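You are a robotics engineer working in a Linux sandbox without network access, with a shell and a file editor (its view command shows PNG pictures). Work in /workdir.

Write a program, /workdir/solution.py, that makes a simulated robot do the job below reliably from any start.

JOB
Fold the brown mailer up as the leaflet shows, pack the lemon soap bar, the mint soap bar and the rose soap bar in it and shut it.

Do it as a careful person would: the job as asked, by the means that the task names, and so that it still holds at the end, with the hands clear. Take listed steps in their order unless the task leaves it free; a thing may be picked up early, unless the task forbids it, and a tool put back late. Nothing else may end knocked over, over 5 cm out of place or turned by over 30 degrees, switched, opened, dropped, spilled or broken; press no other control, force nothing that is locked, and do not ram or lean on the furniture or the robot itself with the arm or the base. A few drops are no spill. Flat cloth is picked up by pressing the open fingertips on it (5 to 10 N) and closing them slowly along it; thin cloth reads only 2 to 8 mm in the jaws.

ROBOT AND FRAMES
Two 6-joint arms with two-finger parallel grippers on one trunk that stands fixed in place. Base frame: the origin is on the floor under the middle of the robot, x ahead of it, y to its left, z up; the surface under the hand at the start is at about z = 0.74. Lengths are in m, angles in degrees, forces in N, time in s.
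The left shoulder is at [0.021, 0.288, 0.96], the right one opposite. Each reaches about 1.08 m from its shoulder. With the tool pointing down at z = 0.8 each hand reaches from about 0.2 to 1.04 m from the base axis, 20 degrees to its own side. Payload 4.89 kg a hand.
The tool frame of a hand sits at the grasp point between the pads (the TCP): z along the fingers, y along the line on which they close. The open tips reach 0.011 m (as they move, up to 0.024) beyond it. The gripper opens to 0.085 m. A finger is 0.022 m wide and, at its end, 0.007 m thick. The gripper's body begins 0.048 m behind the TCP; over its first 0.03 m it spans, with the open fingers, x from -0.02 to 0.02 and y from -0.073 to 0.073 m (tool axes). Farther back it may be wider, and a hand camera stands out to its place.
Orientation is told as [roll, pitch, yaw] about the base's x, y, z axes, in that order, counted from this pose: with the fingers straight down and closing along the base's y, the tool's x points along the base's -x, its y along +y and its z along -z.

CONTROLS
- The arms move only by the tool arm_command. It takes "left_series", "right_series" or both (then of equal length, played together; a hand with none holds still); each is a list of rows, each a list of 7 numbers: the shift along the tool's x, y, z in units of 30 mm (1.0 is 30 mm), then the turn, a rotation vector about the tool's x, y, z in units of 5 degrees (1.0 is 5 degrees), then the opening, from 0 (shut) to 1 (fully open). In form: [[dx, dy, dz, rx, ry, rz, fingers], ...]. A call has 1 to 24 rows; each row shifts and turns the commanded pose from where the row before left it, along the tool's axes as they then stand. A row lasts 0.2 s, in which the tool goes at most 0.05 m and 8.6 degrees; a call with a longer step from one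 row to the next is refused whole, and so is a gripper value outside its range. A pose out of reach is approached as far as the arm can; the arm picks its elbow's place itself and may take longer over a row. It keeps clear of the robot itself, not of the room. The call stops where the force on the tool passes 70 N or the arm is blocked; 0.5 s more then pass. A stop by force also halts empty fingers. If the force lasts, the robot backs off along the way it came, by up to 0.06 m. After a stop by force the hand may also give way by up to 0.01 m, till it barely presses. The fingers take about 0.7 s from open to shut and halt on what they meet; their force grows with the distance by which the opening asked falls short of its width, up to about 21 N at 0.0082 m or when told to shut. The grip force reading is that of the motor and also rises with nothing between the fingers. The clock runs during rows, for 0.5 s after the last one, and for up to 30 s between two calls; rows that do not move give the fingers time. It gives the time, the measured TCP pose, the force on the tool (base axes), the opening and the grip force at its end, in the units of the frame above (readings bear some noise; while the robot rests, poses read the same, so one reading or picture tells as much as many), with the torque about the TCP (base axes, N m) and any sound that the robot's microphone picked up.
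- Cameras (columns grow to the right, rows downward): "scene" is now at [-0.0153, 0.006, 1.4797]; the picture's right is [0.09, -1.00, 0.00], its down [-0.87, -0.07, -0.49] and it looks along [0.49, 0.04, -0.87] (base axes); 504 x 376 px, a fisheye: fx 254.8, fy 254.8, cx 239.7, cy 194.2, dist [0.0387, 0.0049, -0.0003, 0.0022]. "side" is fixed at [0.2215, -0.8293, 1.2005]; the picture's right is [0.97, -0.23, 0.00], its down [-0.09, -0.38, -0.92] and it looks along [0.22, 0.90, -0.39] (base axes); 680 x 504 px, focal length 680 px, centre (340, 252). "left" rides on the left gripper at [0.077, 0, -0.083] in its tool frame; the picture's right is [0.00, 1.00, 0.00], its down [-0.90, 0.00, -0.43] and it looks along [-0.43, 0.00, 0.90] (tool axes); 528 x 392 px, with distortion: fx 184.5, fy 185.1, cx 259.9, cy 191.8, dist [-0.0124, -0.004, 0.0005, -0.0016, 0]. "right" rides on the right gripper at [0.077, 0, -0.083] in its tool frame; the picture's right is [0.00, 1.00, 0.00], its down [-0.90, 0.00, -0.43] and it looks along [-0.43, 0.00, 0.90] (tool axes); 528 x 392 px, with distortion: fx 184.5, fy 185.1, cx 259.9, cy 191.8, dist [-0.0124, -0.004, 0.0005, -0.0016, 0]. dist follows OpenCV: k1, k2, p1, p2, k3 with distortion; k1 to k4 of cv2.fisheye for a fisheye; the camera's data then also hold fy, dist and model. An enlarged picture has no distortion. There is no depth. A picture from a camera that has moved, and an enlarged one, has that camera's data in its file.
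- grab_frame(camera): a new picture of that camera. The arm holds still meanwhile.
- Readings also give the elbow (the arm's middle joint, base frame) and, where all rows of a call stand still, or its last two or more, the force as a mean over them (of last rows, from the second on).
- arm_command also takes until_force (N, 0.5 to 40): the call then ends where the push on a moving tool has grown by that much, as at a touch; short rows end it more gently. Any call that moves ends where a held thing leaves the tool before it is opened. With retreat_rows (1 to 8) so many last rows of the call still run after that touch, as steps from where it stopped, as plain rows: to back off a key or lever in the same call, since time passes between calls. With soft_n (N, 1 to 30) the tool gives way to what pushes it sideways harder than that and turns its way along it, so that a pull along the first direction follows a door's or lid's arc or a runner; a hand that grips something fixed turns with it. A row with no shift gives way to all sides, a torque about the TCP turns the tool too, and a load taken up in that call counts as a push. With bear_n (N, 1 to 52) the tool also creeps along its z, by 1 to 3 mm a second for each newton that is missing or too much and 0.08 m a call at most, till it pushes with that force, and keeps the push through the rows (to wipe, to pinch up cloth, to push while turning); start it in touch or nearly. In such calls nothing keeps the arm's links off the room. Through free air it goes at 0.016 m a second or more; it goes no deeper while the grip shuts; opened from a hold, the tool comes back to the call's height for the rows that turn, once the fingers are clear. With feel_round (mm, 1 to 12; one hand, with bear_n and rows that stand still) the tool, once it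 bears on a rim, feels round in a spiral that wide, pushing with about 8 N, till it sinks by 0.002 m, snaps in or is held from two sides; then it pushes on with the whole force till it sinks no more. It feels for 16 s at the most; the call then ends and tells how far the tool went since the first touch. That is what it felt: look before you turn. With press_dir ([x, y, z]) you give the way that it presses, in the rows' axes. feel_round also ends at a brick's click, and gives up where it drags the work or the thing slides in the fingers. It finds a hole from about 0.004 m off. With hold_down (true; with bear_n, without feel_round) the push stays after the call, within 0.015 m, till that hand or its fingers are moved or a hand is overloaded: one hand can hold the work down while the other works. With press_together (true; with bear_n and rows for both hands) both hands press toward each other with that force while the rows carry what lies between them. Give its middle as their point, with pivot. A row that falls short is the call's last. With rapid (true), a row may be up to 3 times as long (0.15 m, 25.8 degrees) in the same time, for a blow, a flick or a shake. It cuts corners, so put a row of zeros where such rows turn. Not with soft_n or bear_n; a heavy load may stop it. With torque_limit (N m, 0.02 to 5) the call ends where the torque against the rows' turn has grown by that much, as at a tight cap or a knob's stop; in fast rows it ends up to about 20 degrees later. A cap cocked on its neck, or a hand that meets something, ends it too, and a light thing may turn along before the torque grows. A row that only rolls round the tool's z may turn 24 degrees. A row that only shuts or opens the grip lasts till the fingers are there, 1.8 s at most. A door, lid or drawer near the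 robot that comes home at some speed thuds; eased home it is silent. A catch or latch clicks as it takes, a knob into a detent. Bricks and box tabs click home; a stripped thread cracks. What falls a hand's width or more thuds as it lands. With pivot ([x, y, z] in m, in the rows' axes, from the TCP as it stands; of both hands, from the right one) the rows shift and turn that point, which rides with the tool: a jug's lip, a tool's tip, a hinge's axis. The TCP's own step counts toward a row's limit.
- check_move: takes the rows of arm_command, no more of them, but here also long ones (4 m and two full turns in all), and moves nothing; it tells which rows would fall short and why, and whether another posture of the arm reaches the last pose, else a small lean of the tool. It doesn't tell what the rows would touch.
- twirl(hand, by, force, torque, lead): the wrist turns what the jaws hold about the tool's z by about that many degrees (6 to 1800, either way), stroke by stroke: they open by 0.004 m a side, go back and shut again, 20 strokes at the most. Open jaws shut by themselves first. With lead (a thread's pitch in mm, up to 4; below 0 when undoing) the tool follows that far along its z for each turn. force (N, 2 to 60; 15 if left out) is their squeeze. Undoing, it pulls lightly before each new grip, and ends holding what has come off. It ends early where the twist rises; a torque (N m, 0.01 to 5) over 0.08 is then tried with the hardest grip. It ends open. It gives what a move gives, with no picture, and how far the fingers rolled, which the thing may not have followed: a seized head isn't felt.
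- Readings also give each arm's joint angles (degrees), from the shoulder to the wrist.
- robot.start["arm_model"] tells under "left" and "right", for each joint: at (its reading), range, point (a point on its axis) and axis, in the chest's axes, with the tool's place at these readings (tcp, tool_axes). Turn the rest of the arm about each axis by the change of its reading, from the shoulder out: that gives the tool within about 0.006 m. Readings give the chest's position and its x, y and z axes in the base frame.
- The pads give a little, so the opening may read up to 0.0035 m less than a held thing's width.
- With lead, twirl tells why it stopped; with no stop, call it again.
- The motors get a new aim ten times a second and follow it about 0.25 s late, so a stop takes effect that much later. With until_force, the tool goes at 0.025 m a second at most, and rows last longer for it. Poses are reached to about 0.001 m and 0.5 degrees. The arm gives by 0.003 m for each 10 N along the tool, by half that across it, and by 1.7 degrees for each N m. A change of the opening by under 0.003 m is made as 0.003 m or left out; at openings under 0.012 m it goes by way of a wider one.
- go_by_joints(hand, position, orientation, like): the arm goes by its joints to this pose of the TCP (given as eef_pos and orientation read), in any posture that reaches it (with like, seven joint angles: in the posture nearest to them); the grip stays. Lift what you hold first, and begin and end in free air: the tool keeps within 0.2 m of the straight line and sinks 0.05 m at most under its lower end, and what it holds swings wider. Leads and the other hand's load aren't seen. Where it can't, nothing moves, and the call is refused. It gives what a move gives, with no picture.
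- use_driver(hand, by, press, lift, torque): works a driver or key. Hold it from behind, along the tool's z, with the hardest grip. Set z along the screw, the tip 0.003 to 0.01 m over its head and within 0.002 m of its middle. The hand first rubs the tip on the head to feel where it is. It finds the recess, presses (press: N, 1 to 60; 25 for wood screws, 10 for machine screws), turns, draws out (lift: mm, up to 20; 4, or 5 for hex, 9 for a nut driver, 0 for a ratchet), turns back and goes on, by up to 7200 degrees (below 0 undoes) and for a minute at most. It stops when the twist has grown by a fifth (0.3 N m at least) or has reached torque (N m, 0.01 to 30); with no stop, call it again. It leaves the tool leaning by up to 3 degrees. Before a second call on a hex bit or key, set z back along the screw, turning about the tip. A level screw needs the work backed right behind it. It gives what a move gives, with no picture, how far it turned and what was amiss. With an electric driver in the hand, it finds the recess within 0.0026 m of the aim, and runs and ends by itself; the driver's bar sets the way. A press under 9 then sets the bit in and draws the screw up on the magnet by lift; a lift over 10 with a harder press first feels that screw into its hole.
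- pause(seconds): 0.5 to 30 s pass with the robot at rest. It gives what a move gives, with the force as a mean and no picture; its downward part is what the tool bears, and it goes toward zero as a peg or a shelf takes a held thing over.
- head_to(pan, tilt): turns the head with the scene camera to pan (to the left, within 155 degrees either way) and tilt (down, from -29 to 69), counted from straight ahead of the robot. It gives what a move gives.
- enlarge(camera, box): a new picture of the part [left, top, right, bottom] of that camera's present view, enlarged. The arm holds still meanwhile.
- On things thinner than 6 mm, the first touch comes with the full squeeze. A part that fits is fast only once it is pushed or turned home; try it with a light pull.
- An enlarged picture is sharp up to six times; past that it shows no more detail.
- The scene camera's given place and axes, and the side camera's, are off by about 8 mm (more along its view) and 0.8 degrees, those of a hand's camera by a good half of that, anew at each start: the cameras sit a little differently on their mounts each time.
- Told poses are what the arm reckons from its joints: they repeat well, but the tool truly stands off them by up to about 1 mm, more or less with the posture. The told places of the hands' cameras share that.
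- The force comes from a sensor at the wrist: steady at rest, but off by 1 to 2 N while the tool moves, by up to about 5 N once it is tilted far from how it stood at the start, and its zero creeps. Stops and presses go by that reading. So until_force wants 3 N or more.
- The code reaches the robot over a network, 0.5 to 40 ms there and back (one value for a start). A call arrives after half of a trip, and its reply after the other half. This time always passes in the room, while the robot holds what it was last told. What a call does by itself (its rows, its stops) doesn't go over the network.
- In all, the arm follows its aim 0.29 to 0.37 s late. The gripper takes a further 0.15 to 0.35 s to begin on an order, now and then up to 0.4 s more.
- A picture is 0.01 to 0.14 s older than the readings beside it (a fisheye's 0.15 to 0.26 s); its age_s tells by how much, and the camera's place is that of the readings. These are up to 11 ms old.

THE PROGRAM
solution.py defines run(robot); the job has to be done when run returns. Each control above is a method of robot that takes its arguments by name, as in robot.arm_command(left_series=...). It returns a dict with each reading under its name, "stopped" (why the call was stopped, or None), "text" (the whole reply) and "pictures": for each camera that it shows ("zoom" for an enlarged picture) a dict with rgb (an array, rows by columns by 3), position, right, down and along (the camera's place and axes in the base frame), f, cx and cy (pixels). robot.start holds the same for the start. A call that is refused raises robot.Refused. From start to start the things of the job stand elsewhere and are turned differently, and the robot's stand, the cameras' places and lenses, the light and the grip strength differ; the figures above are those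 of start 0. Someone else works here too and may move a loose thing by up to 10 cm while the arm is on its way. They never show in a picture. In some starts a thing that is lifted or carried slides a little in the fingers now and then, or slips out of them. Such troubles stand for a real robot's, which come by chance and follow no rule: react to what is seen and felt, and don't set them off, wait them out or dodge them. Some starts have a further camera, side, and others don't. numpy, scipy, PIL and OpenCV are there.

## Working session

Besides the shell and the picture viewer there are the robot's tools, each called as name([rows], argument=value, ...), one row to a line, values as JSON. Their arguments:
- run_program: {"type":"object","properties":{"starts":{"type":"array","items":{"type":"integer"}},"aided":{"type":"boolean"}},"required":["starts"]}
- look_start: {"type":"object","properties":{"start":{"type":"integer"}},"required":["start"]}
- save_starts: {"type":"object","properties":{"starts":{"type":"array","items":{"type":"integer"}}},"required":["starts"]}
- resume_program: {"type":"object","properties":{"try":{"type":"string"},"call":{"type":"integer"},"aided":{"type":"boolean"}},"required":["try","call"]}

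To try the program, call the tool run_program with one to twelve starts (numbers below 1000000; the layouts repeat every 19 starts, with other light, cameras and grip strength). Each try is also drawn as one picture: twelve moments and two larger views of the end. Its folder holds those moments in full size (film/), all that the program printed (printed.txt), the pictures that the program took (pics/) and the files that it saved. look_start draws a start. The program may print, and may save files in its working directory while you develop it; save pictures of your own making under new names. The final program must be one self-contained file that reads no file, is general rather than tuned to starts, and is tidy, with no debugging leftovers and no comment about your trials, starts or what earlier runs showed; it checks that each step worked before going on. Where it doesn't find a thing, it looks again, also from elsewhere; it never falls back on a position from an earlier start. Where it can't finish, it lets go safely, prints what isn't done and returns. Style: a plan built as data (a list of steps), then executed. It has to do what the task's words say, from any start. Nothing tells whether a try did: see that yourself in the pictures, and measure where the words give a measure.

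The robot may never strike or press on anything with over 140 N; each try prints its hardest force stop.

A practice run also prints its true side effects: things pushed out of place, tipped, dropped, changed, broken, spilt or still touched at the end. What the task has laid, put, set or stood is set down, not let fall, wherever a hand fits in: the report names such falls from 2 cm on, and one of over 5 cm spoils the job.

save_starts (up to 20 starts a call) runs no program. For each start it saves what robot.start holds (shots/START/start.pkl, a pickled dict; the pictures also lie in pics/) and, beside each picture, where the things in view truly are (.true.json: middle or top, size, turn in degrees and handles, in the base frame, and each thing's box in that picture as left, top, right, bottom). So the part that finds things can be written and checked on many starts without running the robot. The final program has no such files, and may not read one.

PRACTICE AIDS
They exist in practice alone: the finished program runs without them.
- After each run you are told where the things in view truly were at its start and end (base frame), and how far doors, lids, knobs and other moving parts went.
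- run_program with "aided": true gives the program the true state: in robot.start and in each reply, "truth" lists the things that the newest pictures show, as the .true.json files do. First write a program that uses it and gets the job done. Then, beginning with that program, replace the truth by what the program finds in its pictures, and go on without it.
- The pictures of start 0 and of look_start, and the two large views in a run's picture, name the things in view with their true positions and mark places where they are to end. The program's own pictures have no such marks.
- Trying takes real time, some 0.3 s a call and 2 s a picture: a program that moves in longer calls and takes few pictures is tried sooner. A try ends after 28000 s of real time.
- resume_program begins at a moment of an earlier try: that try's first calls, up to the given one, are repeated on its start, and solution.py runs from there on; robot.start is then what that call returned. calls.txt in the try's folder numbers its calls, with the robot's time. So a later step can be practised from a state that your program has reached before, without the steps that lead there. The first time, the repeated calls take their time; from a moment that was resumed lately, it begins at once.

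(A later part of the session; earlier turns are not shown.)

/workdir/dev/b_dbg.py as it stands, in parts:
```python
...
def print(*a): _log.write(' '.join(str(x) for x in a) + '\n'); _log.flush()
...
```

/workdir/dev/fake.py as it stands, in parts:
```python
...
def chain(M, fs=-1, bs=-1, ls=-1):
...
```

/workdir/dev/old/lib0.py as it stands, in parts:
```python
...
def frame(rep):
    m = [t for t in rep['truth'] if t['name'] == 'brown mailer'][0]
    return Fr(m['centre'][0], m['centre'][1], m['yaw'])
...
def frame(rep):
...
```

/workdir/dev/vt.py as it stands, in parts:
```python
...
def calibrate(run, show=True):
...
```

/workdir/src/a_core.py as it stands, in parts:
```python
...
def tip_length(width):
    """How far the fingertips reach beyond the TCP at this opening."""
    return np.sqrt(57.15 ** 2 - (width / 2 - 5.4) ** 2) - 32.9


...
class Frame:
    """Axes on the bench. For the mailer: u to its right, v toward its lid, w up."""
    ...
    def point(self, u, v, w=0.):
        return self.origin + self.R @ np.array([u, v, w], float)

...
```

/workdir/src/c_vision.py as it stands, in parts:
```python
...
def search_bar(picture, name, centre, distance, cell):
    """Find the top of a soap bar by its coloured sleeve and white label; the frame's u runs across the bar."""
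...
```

View /workdir/pics/r.png

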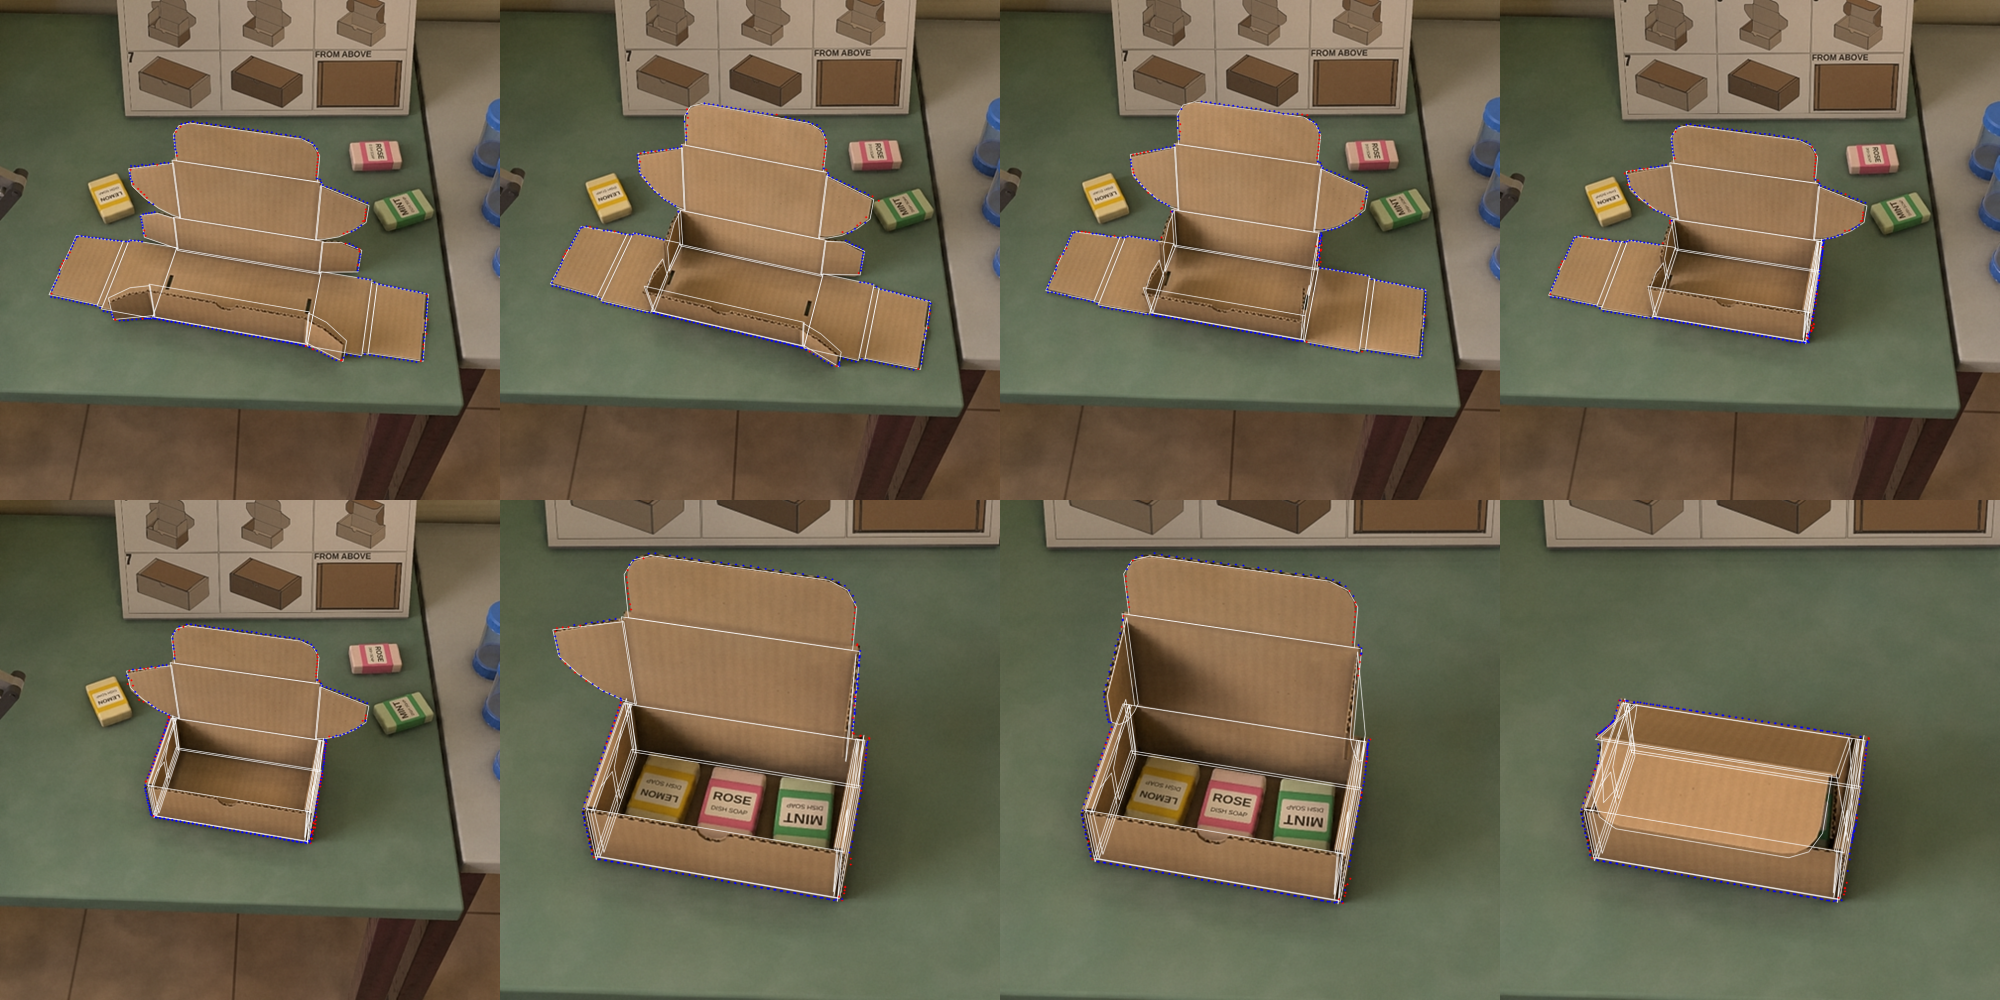

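```bash
cd /workdir; cat > dev/t.py <<'EOF'
from vt import *
for run in sorted(glob.glob('runs/054_*')):
    P, pics, M = calibrate(run, False); print(run)
    for i, (p, pic) in enumerate(zip(P, pics)):
        if i not in (0, 1, 19, 21, 24, 27, 23, 29): continue
        s = '%2d %-6s' % (i, p['tag']); t0 = time.time()
        for name in BAR_HUES:
            T = [t for t in p['truth'] if t['name'] == name + ' soap bar']
            if p['camera'] != 'scene': a = search_bar(pic, name, np.r_[p['tool'][0][:2], 757], 110, 1.)
            elif p['tag'] == 'pack': a = search_bar(pic, name, M.frame.point(0, 0, 19.7), 80, 1.5)
            else: a = search_bar(pic, name, M.frame.point(0, 100, 17), 400, 2.5)
            s += ' | %s %.2f' % (name, a[0])
            if T: s += ' %5.1f %5.1f %3.0f' % (*(a[1].origin[:2] - np.array(T[0]['centre'][:2]) * 1000), (a[1].yaw - T[0]['yaw'] + 90) % 180 - 90)
        print(s, '%.1fs' % (time.time() - t0))
EOF
python3 dev/t.py; cat > dev/t2.py <<'EOF'
from fake import *
from scipy.spatial import ConvexHull
L = chain(Frame(0, 0, 0, 0))
W = np.array([(p.tip - p.R[:, 2] * (242 + tip_length(p.width))) * [1 if h == 'right' else -1, 1, 1] for _, h, p in L])
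for i in ConvexHull(W[:, :2]).vertices: print(L[i][0], np.round(W[i]), np.round(L[i][2].tip))
EOF
python3 dev/t2.py
```

```text
runs/054_start7
 0 wide   | lemon 0.34   1.0  -5.0   3 | mint 0.11 248.5 -35.5  16 | rose 0.15  -2.0   0.5  -2 0.2s
 1 flat   | lemon 0.41   1.0  -0.0   0 | mint 0.28   1.0  -0.5   1 | rose 0.28  -2.0  -2.0  -2 0.2s
19 side   | lemon 0.41   1.0  -0.0   0 | mint 0.28   1.0  -0.5   1 | rose 0.28  -2.0  -2.0   1 0.2s
21 hover  | lemon 0.51   0.9  -0.2   0 | mint 0.10  45.9 481.8  -2 | rose 0.03 -71.1 478.8  58 0.3s
23 pack   | lemon 0.24   0.9   1.0   0 | mint 0.21 -227.1 241.0  19 | rose 0.00 -319.1  14.5  34 0.1s
24 hover  | lemon 0.10 273.0 -146.6 -54 | mint 0.25   1.0   0.4   1 | rose 0.24  -3.0  -1.6   1 0.3s
27 hover  | lemon 0.19 389.3 -125.2   3 | mint 0.09 313.3  -5.2 -69 | rose 0.27   0.3  -0.2   1 0.3s
29 pack   | lemon 0.31   0.9   1.0  -1 | mint 0.42   0.9   1.0   0 | rose 0.33   0.9   1.5   1 0.1s
runs/054_start8
 0 wide   | lemon 0.29   2.8   0.2   2 | mint 0.14 -39.2  -9.8  88 | rose 0.19  -4.7   4.2  -2 0.3s
 1 flat   | lemon 0.46   0.3   0.2  -1 | mint 0.27  -1.7   0.2   1 | rose 0.29  -2.2   1.7   1 0.2s
19 side   | lemon 0.44   0.3   0.2  -1 | mint 0.27  -1.7   0.2   1 | rose 0.29  -2.2   1.7   1 0.3s
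21 hover  | lemon 0.50   0.3   0.2  -1 | mint 0.08   9.3 389.2 -86 | rose 0.00 -143.7 259.2 -74 0.3s
23 pack   | lemon 0.23  38.8  21.5   4 | mint 0.18 -114.2 260.0  55 | rose 0.01 -275.2 115.0  -5 0.1s
24 hover  | lemon 0.11 115.4 -261.6 -53 | mint 0.28   1.4  -0.6   1 | rose 0.28  -0.6  -0.6   1 0.3s
27 hover  | lemon 0.10 321.4 -182.5 -77 | mint 0.09 280.4 -155.5  62 | rose 0.31   1.4  -0.5   1 0.3s
29 pack   | lemon 0.23  40.3  24.5   4 | mint 0.41   0.3  -0.5  -2 | rose 0.35   0.8  -1.0   0 0.1s
runs/054_start9
 0 wide   | lemon 0.25  -1.2   5.9  -5 | mint 0.11 408.8 -38.1  23 | rose 0.15   2.8   7.4  -6 0.2s
 1 flat   | lemon 0.41   1.3   0.9   1 | mint 0.26   1.3   1.9  -1 | rose 0.27   0.3   2.4   0 0.2s
19 side   | lemon 0.41  -1.2   0.9   1 | mint 0.25   1.3   1.9  -1 | rose 0.26   0.3   2.4   0 0.2s
21 hover  | lemon 0.47  -0.1   0.9   1 | mint 0.09 214.9 391.9 -79 | rose 0.00 -66.1 551.9 -78 0.3s
23 pack   | lemon 0.24  17.0  36.9  -1 | mint 0.19 -15.5 248.4 -10 | rose 0.00 -168.5 155.9 -51 0.1s
24 hover  | lemon 0.18 -40.2 -137.3   8 | mint 0.26   1.8  -0.3   2 | rose 0.05 -207.2 -80.3  69 0.3s
27 hover  | lemon 0.09 279.4 -186.1 -82 | mint 0.08 322.4 -173.1  21 | rose 0.29   1.4  -0.1   0 0.3s
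29 pack   | lemon 0.23  14.0  25.9   6 | mint 0.38   0.5   0.9   0 | rose 0.32   1.0  -0.1   1 0.1s
flap [-20.  53. 512.] [ 20.  53. 249.]
flap [ -20. -179.  416.] [ 20.   2. 222.]
roll [  90. -135.  239.] [90. 21. 24.]
ears [188. -74. 271.] [-132.    8.   26.]
wing [378.  50. 257.] [150.  50. 125.]
wing [393. 102. 267.] [165. 102. 135.]
right [100. 312. 316.] [100. 200.  75.]
right [ 40. 323. 278.] [ 40. 170.  60.]
back [-10. 252. 301.] [ 10. 140.  60.]
```

```bash
cd /workdir && ls -la . src dev && wc -l src/* dev/*.py && cat src/a_core.py src/b_model.py
```

```text
.:
total 60
drwxr-xr-x  8 agent agent  4096 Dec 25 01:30 .
drwxr-xr-x 22 root  root   4096 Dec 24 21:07 ..
drwxr-xr-x  3 agent agent  4096 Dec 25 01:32 dev
drwxr-xr-x  2 agent agent  4096 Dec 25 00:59 pics
drwxr-xr-x 63 agent agent  4096 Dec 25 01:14 runs
drwxr-xr-x 21 agent agent  4096 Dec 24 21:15 shots
-rw-r--r--  1 agent agent 26845 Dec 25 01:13 solution.py
drwxr-xr-x  2 agent agent  4096 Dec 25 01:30 src
drwxr-xr-x  3 agent agent  4096 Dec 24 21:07 start0

dev:
total 128
drwxr-xr-x 3 agent agent 4096 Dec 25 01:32 .
drwxr-xr-x 8 agent agent 4096 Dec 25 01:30 ..
-rw-r--r-- 1 agent agent 4843 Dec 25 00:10 a_core.py
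-rw-r--r-- 1 agent agent 4740 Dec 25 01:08 b_dbg.py
-rw-r--r-- 1 agent agent 4479 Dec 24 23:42 c_walls.py
-rw-r--r-- 1 agent agent  971 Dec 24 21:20 cam.py
-rw-r--r-- 1 agent agent 2387 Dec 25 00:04 d_ears.py
-rw-r--r-- 1 agent agent 2406 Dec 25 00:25 e_side.py
-rw-r--r-- 1 agent agent 2116 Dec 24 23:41 ear.py
-rw-r--r-- 1 agent agent 1883 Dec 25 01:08 f_pack.py
-rw-r--r-- 1 agent agent 1975 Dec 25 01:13 fake.py
-rw-r--r-- 1 agent agent 4430 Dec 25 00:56 g_shut.py
-rw-r--r-- 1 agent agent 5423 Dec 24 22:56 geo.py
-rw-r--r-- 1 agent agent 1744 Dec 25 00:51 ik.py
-rwxr-xr-x 1 agent agent  161 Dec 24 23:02 l
-rw-r--r-- 1 agent agent 1324 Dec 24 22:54 lay.py
-rwxr-xr-x 1 agent agent  211 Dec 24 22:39 m
-rwxr-xr-x 1 agent agent  195 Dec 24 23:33 mk
-rw-r--r-- 1 agent agent  635 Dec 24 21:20 mont.py
drwxr-xr-x 2 agent agent 4096 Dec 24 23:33 old
-rw-r--r-- 1 agent agent 1680 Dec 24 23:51 opt.py
-rw-r--r-- 1 agent agent  476 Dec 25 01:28 pk.py
-rw-r--r-- 1 agent agent  906 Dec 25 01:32 t.py
-rw-r--r-- 1 agent agent  298 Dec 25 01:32 t2.py
-rw-r--r-- 1 agent agent  461 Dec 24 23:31 top.py
-rw-r--r-- 1 agent agent 2284 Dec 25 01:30 vt.py
-rw-r--r-- 1 agent agent 1677 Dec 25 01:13 x.py

src:
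total 28
drwxr-xr-x 2 agent agent  4096 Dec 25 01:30 .
drwxr-xr-x 8 agent agent  4096 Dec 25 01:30 ..
-rw-r--r-- 1 agent agent  1922 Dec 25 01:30 a_core.py
-rw-r--r-- 1 agent agent  4066 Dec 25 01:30 b_model.py
-rw-r--r-- 1 agent agent 10760 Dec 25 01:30 c_vision.py
   63 src/a_core.py
   94 src/b_model.py
  203 src/c_vision.py
  125 dev/a_core.py
   70 dev/b_dbg.py
   70 dev/c_walls.py
   18 dev/cam.py
   27 dev/d_ears.py
   32 dev/e_side.py
   29 dev/ear.py
   26 dev/f_pack.py
   36 dev/fake.py
   68 dev/g_shut.py
   72 dev/geo.py
   32 dev/ik.py
   21 dev/lay.py
   14 dev/mont.py
   27 dev/opt.py
    8 dev/pk.py
   14 dev/t.py
    5 dev/t2.py
   10 dev/top.py
   29 dev/vt.py
   25 dev/x.py
 1118 total
"""Fold a card mailer from its flat blank, pack three soap bars in it and shut it.

Lengths are in mm, angles in degrees and forces in N. `side` is +1 for the right and -1 for the left.
"""
import re
from collections import namedtuple
from functools import cached_property

import cv2
import numpy as np
from scipy.spatial.transform import Rotation

HAND = {1: 'right', -1: 'left'}
DOWN = np.diag([-1., 1., -1.])

Pose = namedtuple('Pose', 'tip R width')


class Trouble(Exception):
    """A step did not go as it should."""


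def rot(axes, degrees):
    return Rotation.from_euler(axes, degrees, degrees=True).as_matrix()


def cos_sin(degrees):
    return np.array([np.cos(np.radians(degrees)), np.sin(np.radians(degrees))])


def tip_length(width):
    """How far the fingertips reach beyond the TCP at this opening."""
    return np.sqrt(57.15 ** 2 - (width / 2 - 5.4) ** 2) - 32.9


def tcp_of(pose):
    return pose.tip - pose.R[:, 2] * tip_length(pose.width)


class Frame:
    """Axes on the bench. For the mailer: u to its right, v toward its lid, w up."""

    def __init__(self, x, y, z, yaw):
        self.origin = np.array([x, y, z], float)
        self.yaw = yaw
        self.R = rot('z', yaw)

    def point(self, u, v, w=0.):
        return self.origin + self.R @ np.array([u, v, w], float)

    def local(self, point):
        return (np.asarray(point) - self.origin) @ self.R

    def pose(self, u, v, w, width=0., spin=0., lean_u=0., lean_v=0., side=1):
        """The pose for a key: fingertips at (u, v, w), closing along u at spin 0, wrist leaning toward +u and +v.

        Keys are written for the right hand; side -1 mirrors them.
        """
        R = self.R @ rot('y', side * lean_u) @ rot('x', -lean_v) @ rot('z', 90 + side * spin) @ DOWN
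        return Pose(self.point(side * u, v, w), R, width)

    def path(self, keys, side=1):
        return [self.pose(*key, side=side) for key in keys]


# ---------------------------------------------------------------- the mailer's shape

CARD = 2.7
FRONT, BACK, LID, FLAP = 'front wall', 'back wall', 'lid', 'tuck flap'

Panel = namedtuple('Panel', 'parent hinge away outline')


def part(side, name):
    return f'{HAND[side]} {name}'


def mirrored(half):
    return half + [(-u, v) for u, v in reversed(half)]


def blank_panels():
    """The panels of the flat blank, parents first. `away` points from the hinge into the panel."""
    panels = {
        'base': Panel(None, (0, 0), (0, 1), mirrored([(93, -51.7), (93, 51.7)])),
        FRONT: Panel('base', (0, -51.7), (0, -1), mirrored([(91.5, -51.7), (91.5, -114.8)])),
        BACK: Panel('base', (0, 51.7), (0, 1), mirrored([(91.5, 51.7), (91.5, 114.5)])),
        LID: Panel(BACK, (0, 114.5), (0, 1), mirrored([(83.5, 114.5), (83.5, 214.2)])),
        FLAP: Panel(LID, (0, 214.2), (0, 1), mirrored([(78.5, 214.2), (78.5, 253), (71.5, 266.5), (59, 272.5)])),
    }
    ear = [(90, 55), (138.7, 55), (138.7, 97), (112.5, 112), (90, 112.5)]
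    wing = [(82.3, 116.1), (92.7, 118.5), (108.7, 127.3), (124.7, 142.6), (137.1, 160.5), (137.1, 189.3), (82.3, 209.5)]
    for side in HAND:
        for name, parent, outline in (
                ('front ear', FRONT, [(u, -v) for u, v in ear]),
                ('back ear', BACK, ear),
                ('lid wing', LID, wing),
                ('outer wall', 'base', [(93, -53.5), (156.3, -53.5), (156.3, 53.5), (93, 53.5)]),
                ('wall top', part(side, 'outer wall'), [(156.3, -50), (163.1, -50), (163.1, 50), (156.3, 50)]),
                ('inner wall', part(side, 'wall top'), [(163.1, -49), (225.6, -46.5), (225.6, 46.5), (163.1, 49)])):
            outline = [(side * u, v) for u, v in outline]
            panels[part(side, name)] = Panel(parent, (outline[0][0], 0), (side, 0), outline)
    return panels


def rim_samples(outline, spacing=5.):
    """Points along an outline at mid-thickness, and the outline's direction at each."""
    corners = np.c_[outline, np.full(len(outline), CARD / 2)]
    points, directions = [], []
    for a, b in zip(corners, np.roll(corners, -1, axis=0)):
        length = np.linalg.norm(b - a)
        count = max(1, round(length / spacing))
        points += [a + (b - a) * (i + .5) / count for i in range(count)]
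        directions += [(b - a) / length] * count
    return corners, np.array(points), np.array(directions)


PANELS = blank_panels()
RIMS = {name: rim_samples(panel.outline) for name, panel in PANELS.items()}


class Mailer:
    """The mailer at one place with its creases at given angles (degrees; 0 is flat)."""

    def __init__(self, frame, angles=()):
        self.frame = frame
        self.angles = {**dict.fromkeys(PANELS, 0.), **dict(angles)}

    def folded(self, angles):
        return Mailer(self.frame, {**self.angles, **angles})

    def moved(self, frame):
        return Mailer(frame, self.angles)

    @cached_property
    def placings(self):
        placings = {None: (self.frame.R, self.frame.origin)}
        for name, panel in PANELS.items():
            R, shift = placings[panel.parent]
            hinge = np.array([*panel.hinge, CARD / 2])
            bend = cv2.Rodrigues(np.radians(self.angles[name]) * np.array([panel.away[1], -panel.away[0], 0.]))[0]
            placings[name] = R @ bend, shift + R @ (hinge - bend @ hinge)
        del placings[None]
        return placings

    @cached_property
    def slabs(self):
        """For each panel, the corners of both its faces."""
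        return [np.vstack([RIMS[name][0] @ R.T + shift + R[:, 2] * face for face in (-CARD / 2, CARD / 2)])
                for name, (R, shift) in self.placings.items()]

    @cached_property
    def rim(self):
        """Points on all panels' edges, the edge's direction there and the panel's normal."""
        rows = [(RIMS[name][1] @ R.T + shift, RIMS[name][2] @ R.T, np.tile(R[:, 2], (len(RIMS[name][1]), 1)))
                for name, (R, shift) in self.placings.items()]
        return [np.vstack(column) for column in zip(*rows)]
```

```bash
cd /workdir && cat src/c_vision.py
```

```text
# ---------------------------------------------------------------- pictures

BAR_WIDTH, BAR_LENGTH, BAR_HEIGHT = 42., 68., 17.
BAR_HUES = {'lemon': (.5, .5, -1), 'mint': (-.5, 1, -.5), 'rose': (.5, -1, .5)}
MOUNT_SPREAD = {'scene': (8, 8, 10, .8, .8, .8), 'left': (4, 4, 5, .5, .5, .5), 'right': (4, 4, 5, .5, .5, .5)}


def unit(vectors):
    return vectors / (np.linalg.norm(vectors, axis=-1, keepdims=True) + 1e-6)


def pick(image, pixels):
    pixels = pixels.astype(np.float32)
    return cv2.remap(image, pixels[..., 0], pixels[..., 1], cv2.INTER_LINEAR)


def silhouette(shape, slabs):
    mask = np.zeros(shape, np.uint8)
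    for corners in slabs:
        cv2.fillConvexPoly(mask, cv2.convexHull(np.int32(np.clip(corners, -4000, 4000) * 8)), 1, shift=3)
    return mask


class Camera:
    """What is learnt about a camera: how it truly sits on its mount and how it shows card and bench."""

    def __init__(self, name):
        self.name = name
        self.error = np.zeros(6)
        self.card = self.bench = None


class Picture:
    def __init__(self, camera, data):
        self.camera, self.data = camera, data
        self.rgb = np.asarray(data['rgb'], np.float32)
        self.shape = self.rgb.shape[:2]
        self.axes = np.array([data['right'], data['down'], data['along']], float)
        self.position = np.array(data['position'], float) * 1000

    def eye(self):
        return self.position + self.camera.error[:3] @ self.axes

    def project(self, points):
        tilt = cv2.Rodrigues(np.radians(self.camera.error[3:]))[0]
        x, y, depth = np.moveaxis((points - self.eye()) @ self.axes.T @ tilt, -1, 0)
        x, y = x / np.maximum(depth, 1), y / np.maximum(depth, 1)
        r, k = np.hypot(x, y) + 1e-9, self.data.get('dist')
        if self.data.get('model') == 'fisheye':
            angle = np.arctan(r)
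            x, y = np.array([x, y]) * angle * np.polyval([*k[::-1], 1], angle ** 2) / r
        elif k is not None:
            r2 = np.minimum(r, 2.2) ** 2
            scale = np.polyval([k[4], k[1], k[0], 1], r2) + 2 * np.clip(k[2] * y + k[3] * x, -.01, .01)
            x, y = x * scale + k[3] * r2, y * scale + k[2] * r2
        f = self.data['f']
        return np.stack([f * x + self.data['cx'], self.data.get('fy', f) * y + self.data['cy']], -1)

    def mask(self, mailer):
        return silhouette(self.shape, [self.project(slab) for slab in mailer.slabs])

    def learn_colours(self, mailer):
        mask, colours = self.mask(mailer), unit(self.rgb)
        lit = self.rgb.mean(2) > .5 * np.median(self.rgb[mask > 0])
        around = cv2.dilate(mask, np.ones((41, 41))) > cv2.dilate(mask, np.ones((15, 15)))
        self.camera.card = unit(np.median(colours[lit & (mask > 0)], axis=0))
        self.camera.bench = unit(np.median(colours[lit & around], axis=0))

    @cached_property
    def classes(self):
        """Masks of the pixels that have the card's colour and the bench's, whatever their shade."""
        smooth = cv2.GaussianBlur(self.rgb, (0, 0), 1)
        card, bench = self.camera.card, self.camera.bench
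        tolerance = .45 * np.linalg.norm(card - bench)
        lit = smooth.mean(2) > .25 * np.median(smooth)
        return [np.float32(lit & (np.linalg.norm(unit(smooth) - colour, axis=2) < tolerance)) for colour in (card, bench)]

    def support(self, mailer):
        """How much more card than bench there is within the mailer's silhouette, in pixels."""
        card, bench = self.classes
        return float(((card - bench) * self.mask(mailer)).sum())

    def edges(self, mailer, reach):
        """Look across the model's silhouette, `reach` pixels either way, for steps from card to bench."""
        points, directions, normals = mailer.rim
        pixels = self.project(points)
        outward = unit(self.project(points + directions) - pixels) @ np.array([[0., 1], [-1, 0]])
        index, outward = np.tile(np.arange(len(points)), 2), np.vstack([outward, -outward])
        face = np.sign(((self.project(points + normals) - pixels)[index] * outward).sum(1)) * CARD / 2
        pixels = self.project(points[index] + normals[index] * face[:, None])
        across = lambda offsets: pixels[:, None] + outward[:, None] * np.array(offsets)[:, None]
        clear = pick(np.float32(1 - self.mask(mailer)), across([2, 4, 7])).min(1) > .5
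        index, outward, face, pixels = index[clear], outward[clear], face[clear], pixels[clear]
        if not len(index):
            return Edges(index, face, outward, pixels, 0)

        offsets = np.arange(-reach - 8, reach + 9)
        line = across(offsets)
        card, bench = (pick(image, line) for image in self.classes)
        not_card = self.camera.bench - self.camera.card * (self.camera.bench @ self.camera.card)
        level = pick(self.rgb, line) @ not_card
        mean = lambda rows, first, last: np.mean([np.roll(rows, -k, axis=1) for k in range(first, last + 1)], axis=0)
        inner, outer = mean(level, -5, -3), mean(level, 3, 4)
        likely = mean(card, -8, -4) * mean(bench, 3, 6)
        rise = (mean(level, 1, 1) - mean(level, -1, -1)) * (likely > .4) * (abs(offsets) <= reach)
        best = np.argmax(rise * np.exp(-(offsets / (1.5 * reach)) ** 2), axis=1)
        at = np.arange(len(best)), best
        shift = offsets[best] + 2.5 - 5 * (mean(level, -2, 2) - inner)[at] / np.maximum(outer - inner, 1e-6)[at]
        found = (rise[at] > .15 * outer[at]) & (rise[at] > 0) & (abs(shift - offsets[best]) < 2)
        seen = (pick(self.classes[1], across([4, 7])).min(1) > .5) | (pick(self.classes[0], across([4, 7])).min(1) > .5)
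        return Edges(index[found], face[found], outward[found], (pixels + outward * shift[:, None])[found], (seen | found).sum())

    def misses(self, mailer, edges):
        """How far the model's silhouette lies from the edges found, in pixels."""
        points, _, normals = mailer.rim
        pixels = self.project(points[edges.index] + normals[edges.index] * edges.face[:, None])
        return ((pixels - edges.pixels) * edges.outward).sum(1)

    def top_view(self, centre, half, cell):
        """The picture laid on the level plane through `centre`; rows run along x, columns along y."""
        steps = np.arange(-half, half + cell / 2, cell)
        grid = np.stack([*np.meshgrid(steps, steps, indexing='ij'), np.zeros((len(steps),) * 2)], -1) + centre
        return pick(self.rgb, self.project(grid)), grid


Edges = namedtuple('Edges', 'index face outward pixels in_view')


def fit(pictures, mailer, loose=(), cameras=(), reaches=(24, 16, 10, 6, 4, 4)):
    """Fit the mailer's place, its `loose` creases and the mounts of `cameras` to the pictures.

    Returns the mailer and the share of its outline in view that the pictures bear out.
    """
    first = np.concatenate([[*mailer.frame.origin[:2], mailer.frame.yaw], [mailer.angles[name] for name in loose],
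                            *[np.zeros(6) for _ in cameras]])
    spread = np.concatenate([[50, 50, 20], [8] * len(loose), *[MOUNT_SPREAD[camera.name] for camera in cameras]])

    def model(values):
        for camera, error in zip(cameras, values[3 + len(loose):].reshape(-1, 6)):
            camera.error = error
        return Mailer(Frame(*values[:2], mailer.frame.origin[2], values[2]), {**mailer.angles, **dict(zip(loose, values[3:]))})

    def misses(values):
        guess = model(values)
        return np.concatenate([picture.misses(guess, found) for picture, found in zip(pictures, edges)])

    values = first.copy()
    for reach in reaches:
        edges = [picture.edges(model(values), reach) for picture in pictures]
        miss = misses(values)
        slopes = np.array([misses(values + .01 * row) - miss for row in np.eye(len(values))]).T / .01
        step = np.zeros(len(values))
        for scale in (reach, reach / 2, reach / 4, reach / 6):
            weights = slopes.T / (1 + ((miss + slopes @ step) / scale) ** 2) ** 2
            step = np.linalg.solve(weights @ slopes + np.diag(1. / spread ** 2), (first - values) / spread ** 2 - weights @ miss)
        values = values + step
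    return model(values), (abs(misses(values)) < 2).sum() / max(60, sum(found.in_view for found in edges))


def best_match(image, grid, templates, method):
    """Slide each of {yaw: template} over a top view; returns the best score and the frame that has it."""
    results = []
    for yaw, template in templates.items():
        _, score, _, (column, row) = cv2.minMaxLoc(cv2.matchTemplate(np.float32(image), np.float32(template), method))
        results.append((score, yaw, row + len(template) // 2, column + len(template) // 2))
    score, yaw, row, column = max(results)
    return score, Frame(*grid[row, column], yaw)


def search_mailer(picture, mailer, distance, turn, cell=4.):
    """Roughly find the mailer's brown silhouette within a distance and a turn of where it is believed to be."""
    origin, eye, size = mailer.frame.origin, picture.eye(), 80
    view, grid = picture.top_view(origin, distance + size * cell, cell)
    brown = np.clip(12 * (view[..., 0] - view[..., 1]) / (view[..., 0] + view[..., 1] + 10), -1, 1)
    templates = {}
    for yaw in mailer.frame.yaw + np.arange(-turn, turn + 1, 3.):
        slabs = mailer.moved(Frame(*origin, yaw)).slabs
        shadows = [eye + (slab - eye) * (origin[2] - eye[2]) / (slab[:, 2:] - eye[2]) for slab in slabs]
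        inside = silhouette((2 * size + 1,) * 2, [(shadow - origin)[:, 1::-1] / cell + size for shadow in shadows])
        band = cv2.dilate(inside, np.ones((13, 13))) - inside
        templates[yaw] = (inside / inside.sum() - band / band.sum()) / 2
    score, frame = best_match(brown, grid, templates, cv2.TM_CCORR)
    return mailer.moved(frame) if score > .35 else None


def search_bar(picture, name, centre, distance, cell):
    """Find the top of a soap bar by its coloured sleeve and white label; the frame's u runs across the bar."""
    size = round(42 / cell)
    view, grid = picture.top_view(centre, distance + size * cell, cell)
    hue = view @ np.array(BAR_HUES[name]) / (view.mean(2) + 10)
    steps = (np.arange(6 * size + 3) - 3 * size - 1) * cell / 3
    x, y = np.meshgrid(steps, steps, indexing='ij')
    templates = {}
    for yaw in np.arange(-180, 0, 3.):
        c, s = cos_sin(yaw)
        u, v = abs(c * x + s * y), abs(c * y - s * x)
        top = (u < BAR_WIDTH / 2) & (v < BAR_LENGTH / 2) & ~((u < 18) & (v < 13))
        templates[yaw] = cv2.resize(top * np.where(v < 21, 1, .25), (2 * size + 1,) * 2, interpolation=cv2.INTER_AREA)
    centred = {yaw: (shape - shape.mean()) / ((shape - shape.mean()) ** 2).sum() for yaw, shape in templates.items()}
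    strength, frame = best_match(np.clip(hue, 0, .7), grid, centred, cv2.TM_CCORR)
    return strength, frame
```

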